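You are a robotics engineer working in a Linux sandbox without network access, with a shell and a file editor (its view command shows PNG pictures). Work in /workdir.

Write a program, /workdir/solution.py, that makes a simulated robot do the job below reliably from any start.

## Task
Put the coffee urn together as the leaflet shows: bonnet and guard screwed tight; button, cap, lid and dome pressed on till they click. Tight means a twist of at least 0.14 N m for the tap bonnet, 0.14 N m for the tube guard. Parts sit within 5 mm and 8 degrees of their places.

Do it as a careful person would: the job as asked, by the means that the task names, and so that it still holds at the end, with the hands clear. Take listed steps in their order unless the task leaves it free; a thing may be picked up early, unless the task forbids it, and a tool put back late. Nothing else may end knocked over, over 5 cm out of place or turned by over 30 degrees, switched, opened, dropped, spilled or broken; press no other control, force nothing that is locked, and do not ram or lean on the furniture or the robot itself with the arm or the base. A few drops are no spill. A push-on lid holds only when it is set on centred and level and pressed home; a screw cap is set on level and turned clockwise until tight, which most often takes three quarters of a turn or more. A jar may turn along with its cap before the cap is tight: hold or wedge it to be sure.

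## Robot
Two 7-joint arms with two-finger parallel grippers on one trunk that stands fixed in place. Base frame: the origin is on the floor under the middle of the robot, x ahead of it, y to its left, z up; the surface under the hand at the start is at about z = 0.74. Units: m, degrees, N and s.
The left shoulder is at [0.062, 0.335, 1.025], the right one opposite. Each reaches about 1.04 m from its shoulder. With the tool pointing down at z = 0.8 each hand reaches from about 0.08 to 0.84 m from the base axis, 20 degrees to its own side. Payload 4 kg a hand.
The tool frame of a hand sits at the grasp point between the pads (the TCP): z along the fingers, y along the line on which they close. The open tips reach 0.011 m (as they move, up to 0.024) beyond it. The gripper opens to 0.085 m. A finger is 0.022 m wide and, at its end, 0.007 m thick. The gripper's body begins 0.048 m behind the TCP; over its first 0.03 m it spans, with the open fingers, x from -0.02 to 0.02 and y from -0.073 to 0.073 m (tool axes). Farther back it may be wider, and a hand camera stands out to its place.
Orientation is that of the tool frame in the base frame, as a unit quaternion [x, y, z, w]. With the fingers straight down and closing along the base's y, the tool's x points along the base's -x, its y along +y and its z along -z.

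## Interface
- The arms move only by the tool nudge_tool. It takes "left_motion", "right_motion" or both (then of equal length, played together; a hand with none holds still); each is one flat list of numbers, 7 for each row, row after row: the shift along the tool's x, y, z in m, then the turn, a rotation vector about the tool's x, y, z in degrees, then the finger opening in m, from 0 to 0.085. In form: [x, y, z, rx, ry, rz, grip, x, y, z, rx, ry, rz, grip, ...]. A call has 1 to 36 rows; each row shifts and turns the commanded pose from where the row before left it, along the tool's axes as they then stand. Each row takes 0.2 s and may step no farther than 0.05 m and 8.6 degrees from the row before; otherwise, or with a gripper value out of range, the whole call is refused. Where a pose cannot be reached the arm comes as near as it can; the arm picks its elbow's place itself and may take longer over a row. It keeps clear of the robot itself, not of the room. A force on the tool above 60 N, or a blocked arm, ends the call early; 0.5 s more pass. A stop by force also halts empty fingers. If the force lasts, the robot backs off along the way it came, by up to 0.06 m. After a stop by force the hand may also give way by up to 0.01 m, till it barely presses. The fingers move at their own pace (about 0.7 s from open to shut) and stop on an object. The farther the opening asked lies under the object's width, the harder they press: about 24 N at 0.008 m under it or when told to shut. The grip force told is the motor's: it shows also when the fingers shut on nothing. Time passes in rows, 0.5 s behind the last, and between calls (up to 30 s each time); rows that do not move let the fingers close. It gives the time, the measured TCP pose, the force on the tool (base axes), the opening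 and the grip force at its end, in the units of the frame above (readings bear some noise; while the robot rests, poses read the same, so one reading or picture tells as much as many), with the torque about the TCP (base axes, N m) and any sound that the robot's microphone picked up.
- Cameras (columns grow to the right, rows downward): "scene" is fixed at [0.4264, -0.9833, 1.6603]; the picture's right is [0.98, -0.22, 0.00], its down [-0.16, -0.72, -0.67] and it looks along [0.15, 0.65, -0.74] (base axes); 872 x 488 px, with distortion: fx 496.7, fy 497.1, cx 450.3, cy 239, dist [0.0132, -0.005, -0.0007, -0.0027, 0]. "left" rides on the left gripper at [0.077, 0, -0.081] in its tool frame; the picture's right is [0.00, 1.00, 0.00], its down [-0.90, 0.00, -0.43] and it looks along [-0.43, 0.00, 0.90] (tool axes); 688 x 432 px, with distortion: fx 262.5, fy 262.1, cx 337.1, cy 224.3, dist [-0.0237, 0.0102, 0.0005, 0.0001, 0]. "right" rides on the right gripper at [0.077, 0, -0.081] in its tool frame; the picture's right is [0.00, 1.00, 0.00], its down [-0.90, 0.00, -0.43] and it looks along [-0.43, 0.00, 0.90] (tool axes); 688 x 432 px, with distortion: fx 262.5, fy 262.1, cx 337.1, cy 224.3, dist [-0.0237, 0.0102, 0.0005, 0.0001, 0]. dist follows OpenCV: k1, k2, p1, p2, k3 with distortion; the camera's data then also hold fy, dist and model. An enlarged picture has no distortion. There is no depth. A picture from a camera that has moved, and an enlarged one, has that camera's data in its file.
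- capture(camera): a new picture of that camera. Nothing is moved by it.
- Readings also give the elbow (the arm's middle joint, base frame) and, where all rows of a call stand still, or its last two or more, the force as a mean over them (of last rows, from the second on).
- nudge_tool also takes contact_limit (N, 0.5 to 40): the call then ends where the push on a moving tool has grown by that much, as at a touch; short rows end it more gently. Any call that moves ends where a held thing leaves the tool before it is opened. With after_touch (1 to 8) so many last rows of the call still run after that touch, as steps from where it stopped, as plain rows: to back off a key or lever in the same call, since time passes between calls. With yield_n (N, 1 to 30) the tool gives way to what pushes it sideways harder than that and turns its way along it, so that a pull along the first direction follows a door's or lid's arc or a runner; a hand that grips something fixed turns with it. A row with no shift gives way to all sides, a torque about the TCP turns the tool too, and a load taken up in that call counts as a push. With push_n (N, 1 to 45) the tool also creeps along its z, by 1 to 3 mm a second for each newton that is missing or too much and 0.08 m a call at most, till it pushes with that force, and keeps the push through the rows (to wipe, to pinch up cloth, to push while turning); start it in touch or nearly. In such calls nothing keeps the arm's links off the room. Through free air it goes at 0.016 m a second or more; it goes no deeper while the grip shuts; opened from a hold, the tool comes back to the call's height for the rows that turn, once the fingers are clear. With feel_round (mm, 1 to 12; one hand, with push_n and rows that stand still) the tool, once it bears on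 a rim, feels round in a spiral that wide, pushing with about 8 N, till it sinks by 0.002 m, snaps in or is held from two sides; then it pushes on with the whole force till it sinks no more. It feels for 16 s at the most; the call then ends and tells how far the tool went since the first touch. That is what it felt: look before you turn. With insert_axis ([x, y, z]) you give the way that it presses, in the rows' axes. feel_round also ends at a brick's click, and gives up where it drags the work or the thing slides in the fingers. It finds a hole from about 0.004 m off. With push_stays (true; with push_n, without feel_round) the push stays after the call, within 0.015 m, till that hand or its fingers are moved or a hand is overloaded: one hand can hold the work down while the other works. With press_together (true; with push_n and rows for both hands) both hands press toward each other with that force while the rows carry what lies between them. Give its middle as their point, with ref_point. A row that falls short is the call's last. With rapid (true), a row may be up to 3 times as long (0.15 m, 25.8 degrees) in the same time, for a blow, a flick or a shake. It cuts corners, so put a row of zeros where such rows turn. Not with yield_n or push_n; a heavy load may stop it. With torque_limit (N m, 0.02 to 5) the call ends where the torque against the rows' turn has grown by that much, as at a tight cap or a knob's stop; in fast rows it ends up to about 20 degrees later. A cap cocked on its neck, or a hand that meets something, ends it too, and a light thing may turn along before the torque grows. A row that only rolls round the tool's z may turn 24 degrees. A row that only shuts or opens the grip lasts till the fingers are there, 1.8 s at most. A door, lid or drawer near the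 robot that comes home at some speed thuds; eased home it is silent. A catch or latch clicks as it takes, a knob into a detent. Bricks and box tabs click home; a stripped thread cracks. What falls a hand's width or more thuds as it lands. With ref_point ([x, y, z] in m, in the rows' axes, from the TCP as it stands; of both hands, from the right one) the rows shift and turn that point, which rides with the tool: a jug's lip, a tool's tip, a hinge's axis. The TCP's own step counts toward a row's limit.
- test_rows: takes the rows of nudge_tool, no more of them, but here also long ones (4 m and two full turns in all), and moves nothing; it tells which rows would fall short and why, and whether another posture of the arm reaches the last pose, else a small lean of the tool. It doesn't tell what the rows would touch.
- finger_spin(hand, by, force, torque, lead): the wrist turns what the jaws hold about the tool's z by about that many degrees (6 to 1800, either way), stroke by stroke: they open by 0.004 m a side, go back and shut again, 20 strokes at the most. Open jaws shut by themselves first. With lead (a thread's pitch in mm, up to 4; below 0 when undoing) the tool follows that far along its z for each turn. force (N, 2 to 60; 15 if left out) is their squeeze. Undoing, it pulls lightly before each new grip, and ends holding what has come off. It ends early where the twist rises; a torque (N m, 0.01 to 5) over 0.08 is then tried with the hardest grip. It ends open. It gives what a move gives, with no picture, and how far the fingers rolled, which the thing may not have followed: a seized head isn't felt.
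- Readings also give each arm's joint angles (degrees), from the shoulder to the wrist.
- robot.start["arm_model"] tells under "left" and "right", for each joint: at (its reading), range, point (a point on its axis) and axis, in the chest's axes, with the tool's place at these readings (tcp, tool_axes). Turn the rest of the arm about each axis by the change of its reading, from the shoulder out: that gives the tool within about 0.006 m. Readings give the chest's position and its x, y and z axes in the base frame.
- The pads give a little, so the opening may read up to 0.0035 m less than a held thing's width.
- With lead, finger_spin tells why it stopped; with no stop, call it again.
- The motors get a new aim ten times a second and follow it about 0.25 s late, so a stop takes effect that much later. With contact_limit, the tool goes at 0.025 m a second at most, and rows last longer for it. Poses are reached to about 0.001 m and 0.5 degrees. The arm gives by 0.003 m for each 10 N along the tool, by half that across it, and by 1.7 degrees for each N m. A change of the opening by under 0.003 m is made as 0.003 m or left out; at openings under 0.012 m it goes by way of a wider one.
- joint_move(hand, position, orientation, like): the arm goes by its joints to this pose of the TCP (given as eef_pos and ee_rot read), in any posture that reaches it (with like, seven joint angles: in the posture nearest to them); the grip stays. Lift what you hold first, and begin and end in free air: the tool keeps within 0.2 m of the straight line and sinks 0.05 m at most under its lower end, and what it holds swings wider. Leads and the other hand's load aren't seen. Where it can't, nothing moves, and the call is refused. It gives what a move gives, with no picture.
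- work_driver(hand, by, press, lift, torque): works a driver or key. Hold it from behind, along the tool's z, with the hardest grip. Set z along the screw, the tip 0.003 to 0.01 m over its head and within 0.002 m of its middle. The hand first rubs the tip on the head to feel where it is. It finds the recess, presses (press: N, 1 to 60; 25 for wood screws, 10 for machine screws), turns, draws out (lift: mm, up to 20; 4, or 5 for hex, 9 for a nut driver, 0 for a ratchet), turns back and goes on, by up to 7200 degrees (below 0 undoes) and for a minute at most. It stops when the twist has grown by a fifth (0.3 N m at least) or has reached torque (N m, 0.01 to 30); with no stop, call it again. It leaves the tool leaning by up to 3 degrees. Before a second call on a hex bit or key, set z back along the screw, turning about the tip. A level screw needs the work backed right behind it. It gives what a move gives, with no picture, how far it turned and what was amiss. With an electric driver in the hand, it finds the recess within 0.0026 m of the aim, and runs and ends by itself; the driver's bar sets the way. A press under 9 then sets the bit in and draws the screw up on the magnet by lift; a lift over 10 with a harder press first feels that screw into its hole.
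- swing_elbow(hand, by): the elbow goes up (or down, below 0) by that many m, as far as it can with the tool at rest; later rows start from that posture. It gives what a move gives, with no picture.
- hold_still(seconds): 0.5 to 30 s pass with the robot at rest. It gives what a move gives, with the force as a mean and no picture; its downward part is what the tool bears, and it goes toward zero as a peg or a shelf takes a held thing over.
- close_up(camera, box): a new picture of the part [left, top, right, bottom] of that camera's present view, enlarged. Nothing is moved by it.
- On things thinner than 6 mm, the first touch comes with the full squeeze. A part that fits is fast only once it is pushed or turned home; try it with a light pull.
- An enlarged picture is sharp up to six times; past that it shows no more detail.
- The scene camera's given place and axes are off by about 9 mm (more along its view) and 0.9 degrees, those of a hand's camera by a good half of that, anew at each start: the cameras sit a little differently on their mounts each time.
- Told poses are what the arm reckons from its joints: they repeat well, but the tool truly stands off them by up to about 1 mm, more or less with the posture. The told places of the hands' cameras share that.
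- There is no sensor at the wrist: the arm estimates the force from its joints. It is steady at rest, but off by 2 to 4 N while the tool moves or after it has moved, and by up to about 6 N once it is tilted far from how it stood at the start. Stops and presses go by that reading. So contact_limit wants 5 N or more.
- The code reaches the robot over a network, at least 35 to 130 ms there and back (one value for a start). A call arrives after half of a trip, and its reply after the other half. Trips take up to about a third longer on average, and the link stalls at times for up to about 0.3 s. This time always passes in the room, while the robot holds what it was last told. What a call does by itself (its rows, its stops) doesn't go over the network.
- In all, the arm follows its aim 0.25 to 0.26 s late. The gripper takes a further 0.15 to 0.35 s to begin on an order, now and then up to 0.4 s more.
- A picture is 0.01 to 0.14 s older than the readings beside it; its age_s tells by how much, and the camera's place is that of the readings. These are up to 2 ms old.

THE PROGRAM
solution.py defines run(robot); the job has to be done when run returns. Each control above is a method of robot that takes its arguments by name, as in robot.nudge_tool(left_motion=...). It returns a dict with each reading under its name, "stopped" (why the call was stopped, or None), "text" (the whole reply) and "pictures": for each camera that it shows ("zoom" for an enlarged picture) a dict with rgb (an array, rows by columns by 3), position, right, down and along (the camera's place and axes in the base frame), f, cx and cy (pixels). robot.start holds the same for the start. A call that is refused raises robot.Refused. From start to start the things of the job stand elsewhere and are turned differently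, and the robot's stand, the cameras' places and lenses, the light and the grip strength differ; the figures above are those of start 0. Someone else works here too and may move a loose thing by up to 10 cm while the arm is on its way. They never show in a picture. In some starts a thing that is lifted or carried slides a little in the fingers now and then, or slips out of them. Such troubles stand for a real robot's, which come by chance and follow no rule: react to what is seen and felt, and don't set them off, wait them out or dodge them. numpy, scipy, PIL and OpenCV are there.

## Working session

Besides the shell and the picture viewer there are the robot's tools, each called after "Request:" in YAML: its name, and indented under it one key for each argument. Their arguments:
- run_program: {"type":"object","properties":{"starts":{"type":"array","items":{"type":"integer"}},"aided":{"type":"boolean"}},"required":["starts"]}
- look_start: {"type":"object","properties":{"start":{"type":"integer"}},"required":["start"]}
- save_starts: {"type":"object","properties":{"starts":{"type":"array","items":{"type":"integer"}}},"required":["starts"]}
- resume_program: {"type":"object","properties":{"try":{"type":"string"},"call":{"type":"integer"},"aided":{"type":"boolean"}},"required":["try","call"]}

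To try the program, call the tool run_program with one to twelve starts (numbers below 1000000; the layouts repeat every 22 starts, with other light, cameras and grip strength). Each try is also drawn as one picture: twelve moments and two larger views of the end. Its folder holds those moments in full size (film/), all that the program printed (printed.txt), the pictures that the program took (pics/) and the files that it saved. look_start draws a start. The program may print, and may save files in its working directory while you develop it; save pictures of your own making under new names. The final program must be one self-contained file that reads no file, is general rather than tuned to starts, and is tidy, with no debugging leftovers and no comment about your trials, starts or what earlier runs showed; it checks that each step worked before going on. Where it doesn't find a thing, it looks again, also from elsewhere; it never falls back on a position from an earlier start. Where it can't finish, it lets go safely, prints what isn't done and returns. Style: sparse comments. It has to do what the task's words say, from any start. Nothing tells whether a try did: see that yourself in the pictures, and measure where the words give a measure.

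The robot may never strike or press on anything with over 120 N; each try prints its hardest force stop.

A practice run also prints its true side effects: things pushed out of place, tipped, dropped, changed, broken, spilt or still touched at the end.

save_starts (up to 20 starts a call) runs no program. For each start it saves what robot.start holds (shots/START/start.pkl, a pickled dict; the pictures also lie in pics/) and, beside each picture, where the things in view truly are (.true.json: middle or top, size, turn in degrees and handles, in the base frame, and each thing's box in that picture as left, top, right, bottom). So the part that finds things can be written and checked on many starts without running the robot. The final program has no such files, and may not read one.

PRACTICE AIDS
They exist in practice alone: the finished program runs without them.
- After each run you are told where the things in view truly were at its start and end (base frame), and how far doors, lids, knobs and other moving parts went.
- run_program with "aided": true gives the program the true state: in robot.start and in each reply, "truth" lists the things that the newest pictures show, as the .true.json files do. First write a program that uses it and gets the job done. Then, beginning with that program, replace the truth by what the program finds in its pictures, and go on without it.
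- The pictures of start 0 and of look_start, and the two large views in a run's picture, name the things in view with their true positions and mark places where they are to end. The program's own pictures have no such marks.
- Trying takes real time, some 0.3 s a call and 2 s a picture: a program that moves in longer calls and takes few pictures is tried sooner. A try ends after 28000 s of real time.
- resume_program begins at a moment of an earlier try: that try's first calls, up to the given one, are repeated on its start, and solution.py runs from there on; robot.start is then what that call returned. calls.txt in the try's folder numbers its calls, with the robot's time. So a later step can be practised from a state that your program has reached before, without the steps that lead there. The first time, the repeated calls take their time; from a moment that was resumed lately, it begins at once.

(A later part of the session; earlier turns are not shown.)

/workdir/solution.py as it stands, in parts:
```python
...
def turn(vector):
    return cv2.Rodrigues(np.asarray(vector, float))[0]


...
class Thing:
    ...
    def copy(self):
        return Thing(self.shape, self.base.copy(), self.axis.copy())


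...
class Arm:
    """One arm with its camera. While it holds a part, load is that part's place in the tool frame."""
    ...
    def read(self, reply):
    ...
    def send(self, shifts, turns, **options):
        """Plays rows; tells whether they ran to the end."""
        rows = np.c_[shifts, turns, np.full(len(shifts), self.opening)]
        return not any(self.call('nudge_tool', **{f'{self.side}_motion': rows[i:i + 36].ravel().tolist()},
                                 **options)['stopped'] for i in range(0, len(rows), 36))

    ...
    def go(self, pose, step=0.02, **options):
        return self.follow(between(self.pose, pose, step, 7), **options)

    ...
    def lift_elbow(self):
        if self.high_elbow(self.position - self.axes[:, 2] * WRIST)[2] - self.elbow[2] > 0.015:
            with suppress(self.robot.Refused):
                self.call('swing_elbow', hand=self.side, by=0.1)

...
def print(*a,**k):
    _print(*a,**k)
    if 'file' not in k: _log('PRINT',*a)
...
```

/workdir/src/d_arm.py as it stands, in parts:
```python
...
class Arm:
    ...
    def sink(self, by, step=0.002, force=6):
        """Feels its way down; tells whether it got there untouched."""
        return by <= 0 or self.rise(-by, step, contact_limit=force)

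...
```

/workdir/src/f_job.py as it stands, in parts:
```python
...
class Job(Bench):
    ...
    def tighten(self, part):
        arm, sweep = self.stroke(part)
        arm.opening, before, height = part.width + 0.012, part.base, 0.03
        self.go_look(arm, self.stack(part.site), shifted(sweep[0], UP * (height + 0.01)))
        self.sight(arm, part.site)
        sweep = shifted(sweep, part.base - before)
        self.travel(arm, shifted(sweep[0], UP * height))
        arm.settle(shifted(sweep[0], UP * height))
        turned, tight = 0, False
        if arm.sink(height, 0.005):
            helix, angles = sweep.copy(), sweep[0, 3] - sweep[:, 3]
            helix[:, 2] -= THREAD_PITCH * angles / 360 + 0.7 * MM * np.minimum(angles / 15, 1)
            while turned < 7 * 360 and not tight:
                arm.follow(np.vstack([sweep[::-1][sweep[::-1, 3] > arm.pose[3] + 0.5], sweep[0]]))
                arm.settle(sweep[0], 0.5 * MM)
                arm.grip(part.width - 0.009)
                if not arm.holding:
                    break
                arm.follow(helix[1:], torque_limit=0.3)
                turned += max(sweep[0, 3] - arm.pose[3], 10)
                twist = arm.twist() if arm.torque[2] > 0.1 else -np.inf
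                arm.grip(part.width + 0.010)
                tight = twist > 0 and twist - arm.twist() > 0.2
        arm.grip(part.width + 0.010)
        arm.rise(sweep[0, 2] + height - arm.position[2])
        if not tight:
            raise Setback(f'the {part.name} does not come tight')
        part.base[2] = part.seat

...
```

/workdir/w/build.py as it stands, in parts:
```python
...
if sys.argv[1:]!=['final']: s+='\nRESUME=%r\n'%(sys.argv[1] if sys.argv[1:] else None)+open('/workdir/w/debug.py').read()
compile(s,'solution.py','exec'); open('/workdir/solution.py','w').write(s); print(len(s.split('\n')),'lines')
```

```bash
cd /workdir; grep -v '    \. ' runs/013_start4/log.txt | head -60 | cut -c1-260; grep -n '> insert' runs/013_start4/log.txt
```

```text
2 t0 > survey
23 t35 < survey STATE 23 urn err [-3. -0.] -1.0 area [ 345. 1045. -740.  635.] plun:1 bonn:1 butt:1 sigh:2 guar:3 cap:2 stem:1 slee:2 bask:3 spre:3 lid:2 dome:1 mounts [array([ 2.2,  1.2, -6.2,  0.1, -0.5, -0.2]), array([ 0.2,  0.4, -3. ,  0.1, -0.1,  0.5])] c
23 t35 > install plunger
23 t35 > pick plunger
23 t35 > plan plunger
23 t35 < plan right [50.4  0. ] None [36.  0.] cpu0.2
25 t54 > locate right plunger
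26 t54   fit fits/001_plunger_locate q0.74 shift [-1.  -1.2  0. ] turn 0.0
26 t54 < locate err [ 0.2 -1.5  0. ] tilt 0.0/0 cpu0.1
38 t67 > insert right plunger 
40 t70 > measure_load right
41 t70   fit fits/002_plunger_measure_load q0.72 shift [ 0.5 -1.   0.2] turn 0.6
41 t70 < measure_load err [-0.2 -1.1  0.1] tilt 0.5/0 cpu0.1
41 t70 > sight right tap
42 t70   fit fits/003_plunger_sight q0.69 shift [ 3.2 -3.9  0. ] turn 0.0
42 t70 < sight urn err [0.2 0. ] 0.3 cpu0.1
48 t80 > let_go right
50 t82 > inspect right plunger
52 t83   fit fits/004_plunger_inspect q0.81 shift [0.5 0.  0.5] turn 0.0
52 t83 < inspect err [ 0.2 -0.9  0. ] tilt 0.0/0 cpu0.2
52 t83 < install STATE 52 cpu1.1
52 t83 > install bonnet
52 t83 > pick bonnet
52 t83 > plan bonnet
52 t83 < plan right [7.1 0. ] None [35.4  0. ] cpu0.3
54 t88 > locate right bonnet
55 t88   fit fits/005_bonnet_locate q0.60 shift [-0.  -0.1  0. ] turn 0.0
55 t88 < locate err [-0.4 -1.4  0.5] tilt 0.0/0 cpu0.1
60 t95 > insert right bonnet 
63 t100 > measure_load right
64 t100   fit fits/006_bonnet_measure_load q0.74 shift [ 0.6 -0.3  1.1] turn 0.7
64 t100 < measure_load err [ 0.8 -1.1  1.1] tilt 0.9/0 cpu0.1
64 t100 > sight right tap
65 t100   fit fits/007_bonnet_sight q0.66 shift [ 0.1 -0.3  0. ] turn 0.0
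65 t100 < sight urn err [0.3 0. ] 0.4 cpu0.2
79 t117 > let_go right
81 t120 > inspect right bonnet
83 t120   fit fits/008_bonnet_inspect q0.81 shift [0.7 0.4 1.5] turn 0.0
83 t120 < inspect err [ 0.3 -0.2  1.7] tilt 0.0/0 cpu0.1
83 t120 > tighten bonnet
85 t126 > sight right tap
86 t126   fit fits/009_bonnet_sight q0.36 shift [-0.2  0.5  0. ] turn 0.0
86 t126 < sight urn err [0. 0.] 0.2 cpu0.2
116 t198    TRUTH moved tap bonnet [460. -47. 105.] 10.0 0 -> [460. -51. 104.] -170.0 0
238 t353    TRUTH moved tap plunger [458. -40. 103.] -120.0 0 -> [457. -36. 103.] -122.0 0
238 t353    TRUTH moved tap bonnet [457. -40. 103.] -74.0 0 -> [457. -36. 103.] -75.0 0
242 t359    TRUTH moved tap plunger [456. -38. 103.] -121.0 0 -> [456. -33. 103.] -123.0 0
242 t359    TRUTH moved tap bonnet [456. -38. 103.] -75.0 0 -> [456. -33. 103.] -79.0 0
250 t368    TRUTH moved tap plunger [455. -35. 103.] -122.0 0 -> [455. -26. 103.] -126.0 0
250 t368    TRUTH moved tap bonnet [455. -35. 103.] -79.0 0 -> [455. -27. 103.] -81.0 0
259 t377 PRINT Trying again: the bonnet does not come tight.
259 t377 > tighten bonnet
260 t379 > sight right tap
261 t379   fit fits/010_bonnet_sight q0.05 shift [8.  2.6 0. ] turn 0.0
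261 t379 PRINT Trying again: the urn is not where it was.
261 t379 > tighten bonnet
262 t380 > sight right tap
263 t380   fit fits/011_bonnet_sight q0.05 shift [7.8 2.5 0. ] turn 0.0
263 t380 PRINT Trying again: the urn is not where it was.
263 t380 > tighten bonnet
35:38 t67 > insert right plunger 
72:60 t95 > insert right bonnet 
```

```bash
cd /workdir; sed -n '24,200p' runs/013_start4/log.txt | grep '    \. ' | sed 's/    \. r nudge//; s/contact_limit/cl/; s/torque_limit/tl/; s/  */ /g' | cut -c1-150 | head -120
```

```text
28 t56 1 [388.9 60.1 99. ] [50.7 0.1] F [ 1.2 -0.5 1.7] Tz-0.27 w19.1 right joints allow a turn about the tool's z of: [220.0, -220.0]
29 t57 1 [389.8 60.2 97.7] [50.3 0.2] F [0. 0.3 1.2] Tz-0.17 w19.1 right joints allow a turn about the tool's z of: [220.0, -220.0]
30 t58 1 [388.9 61. 98.8] [50.3 -0.2] F [2.1 0.4 0.5] Tz-0.22 w19.1 right joints allow a turn about the tool's z of: [220.0, -220.0]
31 t58 1 [388.3 60.3 98.2] [50.4 0.2] F [ 1.8 -0.1 0.1] Tz-0.18 w19.1 right joints allow a turn about the tool's z of: [220.0, -220.0]
32 t61 9 {'cl': 6} [389.3 60.3 56.2] [50.4 0.2] F [ 0. -2. 1.3] Tz0.02 w19.1 right joints allow a turn about the tool's z of: [220.0, -220.0]
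33 t62 1 [388.7 60.3 53.1] [50.4 -0.2] F [ 0.3 -1.2 0.3] Tz0.05 w19.1 right joints allow a turn about the tool's z of: [220.0, -220.0]
34 t62 1 [390. 60.9 53.5] [50.4 -0.2] F [ 1.1 -0.7 0.5] Tz-0.01 w19.1 right joints allow a turn about the tool's z of: [220.0, -220.0]
35 t63 1 [388.7 60. 53.7] [50.4 0.4] F [0.6 0.6 1.1] Tz0.02 w19.1 right joints allow a turn about the tool's z of: [220.0, -220.0]
36 t64 1 [389.5 60.6 54. ] [50.4 -0.2] F [ 1.2 -0.4 1.7] Tz-0.01 w19.1 right joints allow a turn about the tool's z of: [220.0, -220.0]
37 t65 1 [389.5 60.7 53.9] [50.4 -0.2] F [ 1.2 -0.4 1.7] Tz-0.02 w6.9 right joints allow a turn about the tool's z of: [220.0, -220.0]
38 t67 4 [389. 61.1 98.4] [50.4 -0.2] F [0.7 0.2 1.9] Tz-0.23 w6.9 b44.5 right joints allow a turn about the tool's z of: [220.0, -220.0]
39 t68 5 [407.3 -33.1 163.8] [44.6 2.8] F [1.6 0.5 1.4] Tz-0.07 w6.9 b110.0 right joints allow a turn about the tool's z of: [240.0, -230.0]
40 t70 3 [446.6 -55.9 192.8] [36.1 -0.2] F [0.2 0.5 1.2] Tz-0.08 w6.9 b138.9 right joints allow a turn about the tool's z of: [230.0, -230.0]
43 t71 2 [460.8 -49.3 172.1] [36. -0.4] F [ 0.9 -1.6 -0.1] Tz-0.07 w6.9 b118.4 right joints allow a turn about the tool's z of: [230.0, -220.0]
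44 t72 1 [461.4 -49.1 160.9] [36. -1.1] F [2.2 1.4 2.7] Tz-0.01 w6.9 b107.2 right joints allow a turn about the tool's z of: [230.0, -220.0]
45 t73 1 [460.9 -50. 160.7] [36.1 -0.6] F [2.2 1.4 3.6] Tz-0.01 w6.9 b107.0 right joints allow a turn about the tool's z of: [230.0, -220.0]
46 t74 1 [461. -50. 161.] [36. -0.3] F [1.1 1.4 2.4] Tz-0.04 w6.9 b107.3 right joints allow a turn about the tool's z of: [230.0, -220.0]
47 t74 1 [461.4 -49.2 160.3] [36. -1.3] F [0.5 0. 1.2] Tz0.05 w6.9 b106.7 right joints allow a turn about the tool's z of: [230.0, -220.0]
48 t80 22 {'cl': 6} [461.3 -49.7 131.4] [36. -1.3] F [1.9 0.2 2.4] Tz-0.15 w6.9 b77.8 right joints allow a turn about the tool's z of: [230.0, -220.0]
49 t81 1 [461.3 -49.8 131.4] [36. -1.2] F [ 1.9 -0.1 1.2] Tz-0.14 w16.8 b77.8 right joints allow a turn about the tool's z of: [230.0, -220.0]
50 t82 4 [461. -49.3 176.7] [36. -1.2] F [2.2 0. 1.6] Tz-0.22 w16.8 right joints allow a turn about the tool's z of: [230.0, -220.0]
51 t83 3 [395.7 -96.5 176.1] [36. -1.1] F [ 0.6 -0.7 2.8] Tz0.02 w16.8 right joints allow a turn about the tool's z of: [240.0, -240.0]
53 t86 8 [ 642.8 -238.5 185.7] [-0.4 -5.8] F [ 0.6 -0.9 1.6] Tz-0.11 w44.9 right joints allow a turn about the tool's z of: [180.0, -210.0]
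54 t88 4 [ 657.6 -261.3 68.2] [ 7.5 -0. ] F [ 1.5 -1.9 3. ] Tz-0.05 w44.9 right joints allow a turn about the tool's z of: [210.0, -210.0]
56 t89 1 [ 671.2 -259.7 67.4] [ 7. -0.] F [ 1.9 -0.1 1.6] Tz-0.10 w44.9 right joints allow a turn about the tool's z of: [200.0, -200.0]
57 t91 8 {'cl': 6} [ 671.3 -259.5 29.7] [ 7. -0.] F [ 1.3 -1.2 1.7] Tz0.04 w44.9 right joints allow a turn about the tool's z of: [200.0, -210.0]
58 t92 1 [ 671.4 -259.4 27.8] [7. 0.4] F [ 1.5 -0.2 1.4] Tz0.02 w44.9 right joints allow a turn about the tool's z of: [200.0, -210.0]
59 t93 1 [ 671.2 -259.5 27.6] [7. 0.4] F [ 1.5 -0.5 1.1] Tz0.01 w32.0 right joints allow a turn about the tool's z of: [200.0, -210.0]
60 t95 4 [ 671.9 -259. 68.2] [7. 0.4] F [ 0.3 -0.4 1.2] Tz-0.14 w32.0 b40.6 right joints allow a turn about the tool's z of: [200.0, -200.0]
61 t96 4 [ 675.6 -246.9 159.8] [20.3 -6.5] F [1.4 0. 0.7] Tz-0.03 w32.0 b132.4 right joints allow a turn about the tool's z of: [200.0, -180.0]
62 t98 7 [ 553. -164.6 229.9] [27.8 -4.7] F [ 1.7 -2.5 1.3] Tz-0.09 w32.0 b202.4 right joints allow a turn about the tool's z of: [220.0, -200.0]
63 t100 7 [449. -60. 191.1] [35.2 0.1] F [ 1.3 -0.1 0.8] Tz-0.03 w32.0 b163.5 right joints allow a turn about the tool's z of: [230.0, -230.0]
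66 t102 2 [460.7 -50.6 169. ] [35.6 1.3] F [ 0.8 -1.5 1.7] Tz-0.19 w32.0 b142.5 right joints allow a turn about the tool's z of: [230.0, -230.0]
67 t103 1 [459.5 -51.2 157.8] [35.6 1. ] F [0. 0.2 0.9] Tz0.00 w32.0 b131.3 right joints allow a turn about the tool's z of: [230.0, -230.0]
68 t104 1 [460.5 -51.5 157.5] [35.2 1.3] F [ 0.3 -0.7 0.3] Tz-0.03 w32.0 b131.0 right joints allow a turn about the tool's z of: [230.0, -230.0]
69 t104 1 [460.5 -51.6 157.6] [35.2 0.6] F [-0.6 -0.3 0.6] Tz-0.08 w32.0 b131.1 right joints allow a turn about the tool's z of: [230.0, -230.0]
70 t105 1 [460.2 -50.2 157.6] [35.6 1. ] F [ 0.6 -1.3 -0.4] Tz-0.11 w32.0 b131.1 right joints allow a turn about the tool's z of: [230.0, -230.0]
71 t106 3 {'cl': 6} [460.2 -50.3 148.2] [35.6 1. ] F [ 2.1 -0.9 1. ] Tz-0.10 w32.0 b121.7 right joints allow a turn about the tool's z of: [230.0, -23
72 t107 1 [459.6 -51. 148.4] [35.7 1.3] F [ 0.4 -1.7 1.7] Tz-0.16 w32.0 b121.9 right joints allow a turn about the tool's z of: [230.0, -230.0]
73 t108 1 [460.6 -51.7 146.8] [35.4 0.8] F [ 1.4 -1.3 1.4] Tz-0.11 w32.0 b120.3 right joints allow a turn about the tool's z of: [230.0, -230.0]
74 t109 1 [459.8 -50.9 148.8] [35.4 0.9] F [-0.1 -1.4 0.3] Tz-0.15 w32.0 b122.3 right joints allow a turn about the tool's z of: [230.0, -230.0]
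75 t110 1 [460.8 -51.4 148.9] [35.4 1.4] F [ 0.2 -1.4 2.3] Tz-0.09 w32.0 b122.4 right joints allow a turn about the tool's z of: [230.0, -230.0]
76 t114 20 {'cl': 6} [460.2 -51. 130.8] [35.4 1.2] F [ 0.8 -0.4 5.6] Tz-0.03 w32.0 b104.3 right joints allow a turn about the tool's z of: [230.0, -23
77 t114 1 [460.3 -51.3 131.9] [35.5 1.4] F [0.1 0.4 0.8] Tz-0.04 w32.0 b105.5 right joints allow a turn about the tool's z of: [230.0, -230.0]
78 t115 1 [460.4 -51.3 133.7] [35.4 0.7] F [ 1.8 -0.9 0.8] Tz-0.08 w32.0 b107.2 right joints allow a turn about the tool's z of: [230.0, -230.0]
79 t117 10 {'cl': 6} [460.5 -51. 127.7] [35.5 0.7] F [0.1 1.7 1.8] Tz-0.01 w32.0 b101.2 right joints allow a turn about the tool's z of: [230.0, -230.
80 t118 1 [460.5 -51. 127.7] [35.5 0.7] F [0.2 1.9 1.8] Tz-0.03 w43.2 b101.2 right joints allow a turn about the tool's z of: [230.0, -230.0]
81 t120 4 [460.1 -50.7 171.1] [35.5 0.7] F [-0.1 0.3 1.2] Tz-0.21 w43.2 right joints allow a turn about the tool's z of: [230.0, -230.0]
82 t120 1 [460.1 -50.7 170.6] [35.5 0.7] F [0. 0. 1.4] Tz-0.24 w43.2 right joints allow a turn about the tool's z of: [230.0, -230.0]
84 t124 12 [462.1 -52.5 167.9] [117.9 5. ] F [ 0.9 -0.4 2.4] Tz-0.05 w43.2 right joints allow a turn about the tool's z of: [310.0, -140.0]
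85 t126 . r swing {'by': 0.1} [461.6 -52.5 167.5] [117.7 5. ] F [ 1.5 -0.5 1.6] Tz-0.19 w43.2 right hand out of reach, approached as far as the arm ca
87 t127 1 [461.9 -51.5 156.6] [117.7 5. ] F [0.9 0.5 1.1] Tz-0.03 w43.2 right joints allow a turn about the tool's z of: [310.0, -140.0]
88 t127 1 [461.8 -51.9 157.3] [118.2 5. ] F [ 1.6 -0.2 0.7] Tz-0.04 w43.2 right joints allow a turn about the tool's z of: [310.0, -140.0]
89 t128 1 [460.8 -50.5 157.1] [118.2 5. ] F [ 1.6 -1.1 -0.2] Tz-0.10 w43.2 right joints allow a turn about the tool's z of: [310.0, -140.0]
90 t129 1 [461.7 -51.9 155.9] [117.7 5. ] F [ 1.7 -0.7 0.6] Tz-0.12 w43.2 right joints allow a turn about the tool's z of: [310.0, -140.0]
91 t130 1 [461.7 -51. 157.7] [117.7 5. ] F [ 2.4 -0.9 1.3] Tz-0.21 w43.2 right joints allow a turn about the tool's z of: [310.0, -140.0]
92 t132 6 {'cl': 6} [461.4 -51.7 127.2] [117.7 5. ] F [1.3 0.3 1.3] Tz0.05 w43.2 right joints allow a turn about the tool's z of: [310.0, -140.0]
93 t132 1 [461.7 -50.7 127. ] [118.2 4.9] F [1.4 0.6 1.1] Tz0.04 w42.9 right joints allow a turn about the tool's z of: [310.0, -140.0]
94 t133 1 [461.3 -51.7 127.2] [117.7 5. ] F [1.6 1.5 1.1] Tz0.08 w43.2 right joints allow a turn about the tool's z of: [310.0, -140.0]
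95 t135 1 [461. -51.8 127.4] [117.7 5. ] F [1.2 1.2 1.2] Tz0.07 w32.3 right joints allow a turn about the tool's z of: [310.0, -140.0]
96 t141 24 {'tl': 0.3} [460.1 -49.8 126.5] [-61.8 4.9] F [-0.7 -1.3 4.2] Tz-0.13 w32.3 right joints allow a turn about the tool's z of: [130.0, -320.0
97 t142 1 [460.3 -50. 125.4] [-61.9 4.9] F [ 1.1 -1. 1.5] Tz-0.14 w42.2 right joints allow a turn about the tool's z of: [130.0, -320.0]
98 t147 25 [461.5 -50.7 126.5] [117.8 4.8] F [1.6 0.3 0.3] Tz0.05 w42.2 right joints allow a turn about the tool's z of: [310.0, -140.0]
99 t148 1 [460.9 -51.7 127.7] [117.8 4.8] F [ 1.6 0.7 -0.6] Tz0.06 w42.2 right joints allow a turn about the tool's z of: [310.0, -140.0]
100 t149 1 [462.2 -51.3 126.5] [118.3 5.3] F [ 1. -0.1 1.2] Tz-0.06 w42.2 right joints allow a turn about the tool's z of: [310.0, -140.0]
101 t150 1 [461. -51.4 127.5] [117.7 4.5] F [ 0.2 -1.6 1. ] Tz-0.13 w42.2 right joints allow a turn about the tool's z of: [310.0, -140.0]
102 t151 1 [461. -51.6 126.3] [117.7 5.2] F [ 0.5 -1. 0.8] Tz-0.02 w42.2 right joints allow a turn about the tool's z of: [310.0, -140.0]
103 t152 1 [461. -51.9 126.3] [117.7 5.2] F [ 0.4 -1. 1.3] Tz-0.02 w32.7 right joints allow a turn about the tool's z of: [310.0, -140.0]
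104 t157 24 {'tl': 0.3} [459.9 -48.8 125.6] [-61.7 4.8] F [-3.6 0.1 0.8] Tz-0.03 w32.7 right joints allow a turn about the tool's z of: [130.0, -320.0
105 t159 1 [461.1 -50. 126.1] [-61.7 5.2] F [1.4 0.3 1.9] Tz-0.08 w42.2 right joints allow a turn about the tool's z of: [130.0, -320.0]
106 t164 25 [461.4 -51.2 126.9] [117.6 5.1] F [0.6 0.2 0.6] Tz-0.10 w42.2 right joints allow a turn about the tool's z of: [310.0, -140.0]
107 t166 1 [461.1 -51.4 126.9] [117.5 5.2] F [-0.1 -0.3 0.7] Tz-0.08 w32.7 right joints allow a turn about the tool's z of: [310.0, -140.0]
108 t173 24 {'tl': 0.3} [459.7 -49.6 126.4] [-61.9 4.7] F [-2.6 0.2 1.2] Tz-0.07 w32.7 right joints allow a turn about the tool's z of: [130.0, -320.0
109 t175 1 [460.7 -49.7 126.5] [-61.9 4.7] F [ 0.9 -0.1 2.3] Tz-0.14 w42.9 right joints allow a turn about the tool's z of: [130.0, -320.0]
110 t180 25 [461.6 -51.6 126.8] [117.8 4.7] F [ 0.8 -1. 0.6] Tz-0.12 w42.9 right joints allow a turn about the tool's z of: [310.0, -140.0]
111 t182 1 [460.5 -52.3 126.7] [117.8 4.8] F [-1.1 -2.2 3.1] Tz-0.14 w32.7 right joints allow a turn about the tool's z of: [310.0, -140.0]
112 t186 24 {'tl': 0.3} [459.3 -49.9 126.4] [16.5 4.9] F [ 1.2 -1.4 1.7] Tz0.06 w32.7 right joints allow a turn about the tool's z of: [210.0, -250.0]
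113 t187 1 [459.4 -49.8 126.5] [16.5 4.9] F [ 1.7 -0.6 0.4] Tz-0.04 w42.2 right joints allow a turn about the tool's z of: [210.0, -250.0]
114 t190 15 [461.5 -51.5 127.1] [117.8 5. ] F [1.3 0.3 0.4] Tz-0.02 w42.2 right joints allow a turn about the tool's z of: [310.0, -140.0]
115 t192 1 [461.4 -51.5 127.5] [117.8 4.9] F [ 0.1 -0.7 3.6] Tz-0.03 w31.4 right joints allow a turn about the tool's z of: [310.0, -140.0]
116 t198 24 {'tl': 0.3} [458. -47.7 127. ] [-61.7 4.3] F [-3.9 0.4 7.1] Tz0.01 w31.4 right joints allow a turn about the tool's z of: [130.0, -320.0]
117 t200 1 [458. -47.7 127. ] [-61.7 4.3] F [ 0.4 -0.8 2.3] Tz0.01 w42.2 right joints allow a turn about the tool's z of: [130.0, -320.0]
118 t205 25 [464.4 -54. 125.2] [117.5 4.5] F [ 1.7 -1.3 1.3] Tz-0.10 w42.2 right joints allow a turn about the tool's z of: [310.0, -140.0]
119 t206 1 [460.3 -51.3 126.5] [117.9 4.8] F [ 1.6 -1.3 1.4] Tz-0.06 w42.2 right joints allow a turn about the tool's z of: [310.0, -140.0]
120 t207 1 [461.4 -51.5 126.8] [117.9 4.8] F [1.8 0.5 1.2] Tz-0.10 w42.2 right joints allow a turn about the tool's z of: [310.0, -140.0]
121 t209 1 [460.4 -52.2 127.1] [117.9 4.9] F [-1.4 -1.9 3. ] Tz-0.08 w31.4 right joints allow a turn about the tool's z of: [310.0, -140.0]
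122 t215 24 {'tl': 0.3} [459.4 -48.6 126.4] [-61.8 4.7] F [-3.5 0.5 2.2] Tz0.07 w31.7 right joints allow a turn about the tool's z of: [130.0, -320.0]
123 t216 1 [459.4 -48.6 126.4] [-61.8 4.6] F [ 1.3 -0.3 0.2] Tz0.04 w42.2 right joints allow a turn about the tool's z of: [130.0, -320.0]
124 t222 25 [463.7 -51.9 126.2] [117.6 5. ] F [-0.8 1. 1.4] Tz0.02 w42.2 right joints allow a turn about the tool's z of: [310.0, -140.0]
125 t223 1 [461.6 -52.3 127.2] [117.9 4.9] F [ 0. -0.1 1.2] Tz0.06 w42.2 right joints allow a turn about the tool's z of: [310.0, -140.0]
126 t224 1 [461.4 -50.6 126.7] [117.9 5. ] F [ 0.4 -0.4 1.2] Tz0.03 w42.2 right joints allow a turn about the tool's z of: [310.0, -140.0]
127 t224 1 [461.2 -51.7 127.5] [117.9 5. ] F [1.4 0.3 0.9] Tz0.00 w42.2 right joints allow a turn about the tool's z of: [310.0, -140.0]
128 t225 1 [461.1 -51.7 126.3] [117.9 4.9] F [ 1.6 -0.5 -0.1] Tz0.03 w42.2 right joints allow a turn about the tool's z of: [310.0, -140.0]
129 t227 1 [460.6 -51.2 126.6] [118. 4.9] F [-0.2 0.4 2.1] Tz0.02 w31.7 right joints allow a turn about the tool's z of: [310.0, -140.0]
130 t230 24 {'tl': 0.3} [459. -50.1 126.3] [34.3 5. ] F [ 1.5 -1.7 1.8] Tz-0.22 w31.7 right joints allow a turn about the tool's z of: [230.0, -230.0]
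131 t231 1 [459.2 -48.8 126.5] [34.3 5. ] F [ 0.8 -0.6 2. ] Tz-0.11 w42.2 right joints allow a turn about the tool's z of: [230.0, -230.0]
132 t235 13 [461.2 -51.7 126.4] [117.8 5. ] F [0.8 0.3 1.2] Tz-0.20 w42.2 right joints allow a turn about the tool's z of: [310.0, -140.0]
133 t235 1 [461.2 -51.8 127.4] [118.2 5.1] F [1. 0.5 1.4] Tz-0.23 w42.2 right joints allow a turn about the tool's z of: [310.0, -140.0]
134 t236 1 [461.6 -50.8 126.3] [117.8 5. ] F [ 1.4 -0.1 2.1] Tz-0.08 w42.2 right joints allow a turn about the tool's z of: [310.0, -140.0]
135 t237 1 [461.1 -51.7 127.4] [117.7 4.6] F [1.6 0. 1.5] Tz-0.06 w42.2 right joints allow a turn about the tool's z of: [310.0, -140.0]
136 t238 1 [461.8 -51.1 126.2] [118.2 5.2] F [ 1.5 -0.9 2.2] Tz0.08 w42.2 right joints allow a turn about the tool's z of: [310.0, -140.0]
137 t240 1 [462.1 -51.1 126.8] [118.1 5.3] F [ 1.5 -0.8 2.2] Tz0.05 w32.3 right joints allow a turn about the tool's z of: [310.0, -140.0]
138 t241 24 {'tl': 0.3} [461.5 -51. 126.9] [115.7 5.2] F [-0.3 -0.8 2.8] Tz-0.20 w31.7 right joints allow a turn about the tool's z of: [310.0, -140.0
139 t242 1 [461.5 -50.9 126.9] [116.2 5.2] F [ 0.1 -1. 1.9] Tz-0.01 w42.9 right joints allow a turn about the tool's z of: [310.0, -140.0]
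140 t243 2 [461.5 -50.9 126.8] [117.7 5.3] F [ 0.7 -1.4 1.4] Tz0.07 w42.9 right joints allow a turn about the tool's z of: [310.0, -140.0]
141 t244 1 [460.9 -51.9 126.6] [118.2 4.9] F [ 0.9 -1.8 0.9] Tz0.08 w42.9 right joints allow a turn about the tool's z of: [310.0, -140.0]
142 t244 1 [462.2 -51. 126.8] [117.7 4.6] F [ 1.2 -0.6 0.6] Tz0.02 w42.9 right joints allow a turn about the tool's z of: [310.0, -140.0]
143 t245 1 [461.3 -51.4 127.6] [118.1 5.2] F [1.3 0.1 2.3] Tz-0.07 w42.9 right joints allow a turn about the tool's z of: [310.0, -140.0]
144 t246 1 [461.1 -51.8 126. ] [118.2 5.1] F [ 0.8 -0.4 1.8] Tz-0.09 w42.9 right joints allow a turn about the tool's z of: [310.0, -140.0]
145 t248 1 [461.6 -51.8 126.2] [117.5 5.2] F [ 0.4 -0.1 1.8] Tz-0.19 w32.0 right joints allow a turn about the tool's z of: [310.0, -140.0]
146 t249 24 {'tl': 0.3} [460.9 -51.7 126.5] [109.1 5.3] F [-0.1 0.4 1.1] Tz-0.17 w31.7 right joints allow a turn about the tool's z of: [300.0, -150.0
147 t250 1 [461.3 -50.6 126.6] [109.5 5.4] F [1.6 1.4 1.3] Tz-0.11 w42.2 right joints allow a turn about the tool's z of: [300.0, -150.0]
148 t252 3 [461. -51.7 126.9] [117.7 5. ] F [ 1.9 -0.7 3. ] Tz-0.09 w42.2 right joints allow a turn about the tool's z of: [310.0, -140.0]
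149 t252 1 [462. -52.1 126.8] [118.1 5. ] F [ 2.6 -0.4 2.5] Tz-0.11 w42.2 right joints allow a turn about the tool's z of: [310.0, -140.0]
150 t253 1 [461. -50.9 126.9] [118.2 5. ] F [ 1.9 -1.2 2.2] Tz-0.17 w42.2 right joints allow a turn about the tool's z of: [310.0, -140.0]
151 t254 1 [461.1 -51.1 126.5] [117.7 4.6] F [1.6 0.9 2.4] Tz-0.07 w42.2 right joints allow a turn about the tool's z of: [310.0, -140.0]
152 t255 1 [462.2 -51.9 127.3] [117.6 5. ] F [0.6 0.8 2.1] Tz-0.18 w42.2 right joints allow a turn about the tool's z of: [310.0, -140.0]
153 t257 1 [461.9 -52. 127.4] [117.6 5. ] F [-0.1 0.6 3. ] Tz-0.17 w32.3 right joints allow a turn about the tool's z of: [310.0, -140.0]
154 t258 24 {'tl': 0.3} [461.1 -51.8 127.5] [109. 5.4] F [0.4 0.1 1.9] Tz-0.28 w31.7 right joints allow a turn about the tool's z of: [300.0, -150.0] 
155 t259 1 [461.1 -51.7 127.5] [109. 5.4] F [1.4 0.4 1.3] Tz-0.10 w42.2 right joints allow a turn about the tool's z of: [300.0, -150.0]
```

```bash
cd /workdir; python3 - <<'E'
import glob
s=''.join(open(f).read() for f in sorted(glob.glob('/workdir/src/[a-e]_*.py')))
s+='''
np.set_printoptions(precision=2,suppress=True,linewidth=200)
def run(robot):
    L,R=Arm(robot,'left'),Arm(robot,'right'); L.go(L.park,0.04); rng=np.random.default_rng(0)
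    for target in ([0.46,-0.1,1.05,36,0],[0.72,-0.25,1.05,0,20]):
        R.go(np.array(target,float),0.04); R.lift_elbow(); p0,A0=R.position.copy(),R.axes.copy(); cmd=[np.zeros(6)]
        def play(list6):
            pos=np.array([cmd[0][:3]]+[x[:3] for x in list6]); ax=np.array([A0@turn(np.radians(x[3:])) for x in [cmd[0]]+list(list6)])
            sh=np.einsum('ni,nij->nj',np.diff(pos,axis=0),ax[:-1]); tu=Rotation.from_matrix(ax[:-1].mT@ax[1:]).as_rotvec(degrees=True); cmd[0]=np.array(list6[-1]); R.send(sh,tu)
            return np.r_[(R.position-p0-cmd[0][:3])*1000,Rotation.from_matrix(ax[-1].T@R.axes).as_rotvec(degrees=True)]
        def rnd(a=1): return np.r_[rng.normal(0,0.003*a,3),rng.normal(0,a,3)]
        def rep(name,E): E=np.array(E); print(name,'mean',E.mean(0),'sd',E.std(0))
        Z=np.zeros(6); N=8
        E=[];E2=[]
        for i in range(N): play([rnd()]); E.append(play([Z])); E2.append(play([cmd[0]]*6)-E[-1])
        rep('random dir',E); rep('  creep',E2)
        for name,seq in (('down5',[np.r_[0,0,.005,0,0,0]]),('diag',[np.r_[.003,.003,.004,1,1,1.5]]),('diag hold',[np.r_[.003,.003,.004,1,1,1.5]]*2),
                         ('down slow',[np.r_[0,0,z,0,0,0] for z in(.006,.0045,.003,.0015)]),
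                         ('dither',[np.r_[.003,.003,.003,1,1,1]*a for a in(1,-.8,.6,-.4,.2)])):
            E=[]
            for i in range(N):
                play([rnd(.5)]); t=np.r_[rng.normal(0,.0007,2),0,0,0,0]; E.append(play([t+x for x in seq]+[t]))
            rep(name,E)
        play([Z]); print('ramp x',np.array([play([np.r_[i*.0003,0,0,0,0,0]])[0]+i*.3 for i in list(range(1,8))+list(range(6,-5,-1))]))
        play([Z]); print('ramp y',np.array([play([np.r_[0,i*.0003,0,0,0,0]])[1]+i*.3 for i in list(range(1,8))+list(range(6,-5,-1))]))
'''
open('solution.py','w').write(s)
E
```

```text
(no output)
```

Request:
run_program:
  starts: [4]
  aided: true

```text
start 4: the program ran to its end; ended at 300 s after 289 calls; force stops 0; side effects: none; picture: runs/014_start4/film.png
truly, at the start (base frame, m): urn body middle [0.58, -0.05, 0.842], turned -90.0 degrees; tap plunger middle [0.389, 0.062, 0.765], turned -100.0 degrees; sight tube middle [0.668, -0.364, 0.787], turned -68.0 degrees; pump stem middle [0.565, -0.242, 0.804], turned 37.0 degrees; spacer sleeve middle [0.461, -0.388, 0.75], turned 93.0 degrees; coffee basket middle [0.738, 0.172, 0.76], turned 107.0 degrees; spreader plate middle [0.63, 0.359, 0.749], turned 82.0 degrees; tap bonnet middle [0.672, -0.258, 0.747], turned -95.0 degrees; tap button middle [0.455, -0.207, 0.749], turned 115.0 degrees; tube guard middle [0.54, -0.488, 0.752], turned -64.0 degrees; guard cap middle [0.542, -0.355, 0.747], turned -140.0 degrees; urn lid middle [0.472, 0.292, 0.76], turned 177.0 degrees; lid dome middle [0.387, -0.094, 0.754], turned -17.0 degrees; tube holder middle [0.668, -0.364, 0.751], turned -68.0 degrees
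truly, at the end (base frame, m): urn body middle [0.58, -0.05, 0.842], turned -90.0 degrees; tap plunger middle [0.389, 0.062, 0.765], turned -100.0 degrees; sight tube middle [0.668, -0.364, 0.787], turned -68.0 degrees; pump stem middle [0.565, -0.242, 0.804], turned 37.0 degrees; spacer sleeve middle [0.461, -0.388, 0.75], turned 93.0 degrees; coffee basket middle [0.738, 0.172, 0.76], turned 107.0 degrees; spreader plate middle [0.63, 0.359, 0.749], turned 82.0 degrees; tap bonnet middle [0.672, -0.258, 0.747], turned -95.0 degrees; tap button middle [0.455, -0.207, 0.749], turned 115.0 degrees; tube guard middle [0.54, -0.488, 0.752], turned -64.0 degrees; guard cap middle [0.542, -0.355, 0.747], turned -140.0 degrees; urn lid middle [0.472, 0.292, 0.76], turned 177.0 degrees; lid dome middle [0.387, -0.094, 0.754], turned -17.0 degrees; leaflet middle [0.892, -0.342, 0.873], turned -88.0 degrees; tube holder middle [0.668, -0.364, 0.751], turned -68.0 degrees
random dir mean [-0.16  0.14 -0.06  0.23 -0.14 -0.18] sd [0.23 0.28 0.31 0.07 0.14 0.19]
  creep mean [0.01 0.12 0.09 0.02 0.02 0.  ] sd [0.25 0.15 0.16 0.04 0.05 0.  ]
down5 mean [-0.21 -0.02 -0.06  0.18 -0.17 -0.  ] sd [0.3  0.24 0.37 0.06 0.07 0.  ]
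diag mean [-0.11  0.01 -0.06  0.23 -0.15 -0.07] sd [0.31 0.41 0.33 0.14 0.09 0.05]
diag hold mean [-0.61 -0.01 -0.14  0.23 -0.06 -0.11] sd [0.2  0.3  0.12 0.19 0.1  0.09]
down slow mean [-0.53  0.01 -0.01  0.18 -0.09 -0.01] sd [0.26 0.21 0.12 0.19 0.15 0.1 ]
dither mean [-0.34  0.44  0.26  0.18 -0.05 -0.05] sd [0.29 0.51 0.25 0.12 0.16 0.12]
ramp x [-0.5 -0.5 -0.5  0.4  0.4  0.7  1.8  0.7  0.8  0.8  0.8 -0.2 -0.1 -0.1 -0.1 -1.1 -1.  -1. ]
ramp y [1.  1.  2.  2.  1.9 2.8 3.4 3.3 2.5 2.5 1.9 2.  1.1 1.1 1.1 0.2 0.2 0.2]
random dir mean [-0.69  0.11  0.2   0.03 -0.03  0.02] sd [0.43 0.25 0.5  0.1  0.09 0.05]
  creep mean [ 0.12 -0.01  0.06 -0.01 -0.   -0.02] sd [0.34 0.25 0.25 0.08 0.06 0.06]
down5 mean [-0.37  0.2   0.35  0.07 -0.07  0.01] sd [0.31 0.23 0.37 0.05 0.12 0.01]
diag mean [-0.23  0.2   0.52  0.04  0.1   0.09] sd [0.22 0.29 0.46 0.08 0.1  0.1 ]
diag hold mean [-0.57  0.08  0.05  0.09  0.13  0.05] sd [0.27 0.25 0.36 0.08 0.09 0.09]
down slow mean [-0.64  0.11 -0.06  0.02  0.11  0.11] sd [0.19 0.29 0.24 0.12 0.07 0.1 ]
dither mean [-0.64  0.27 -0.05  0.11  0.1  -0.04] sd [0.28 0.22 0.48 0.11 0.13 0.06]
ramp x [-0.5 -0.5  0.5  0.5  0.5  0.8  1.9  1.9  0.7  0.7  0.5  0.5 -0.5 -0.4 -0.4 -1.5 -1.5 -1.5]
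ramp y [ 0.   0.   1.5  1.4  1.4  2.2  2.1  2.1  1.3  1.3  1.3  1.3 -0.1  0.   0.   0.  -0.9 -0.9]
```

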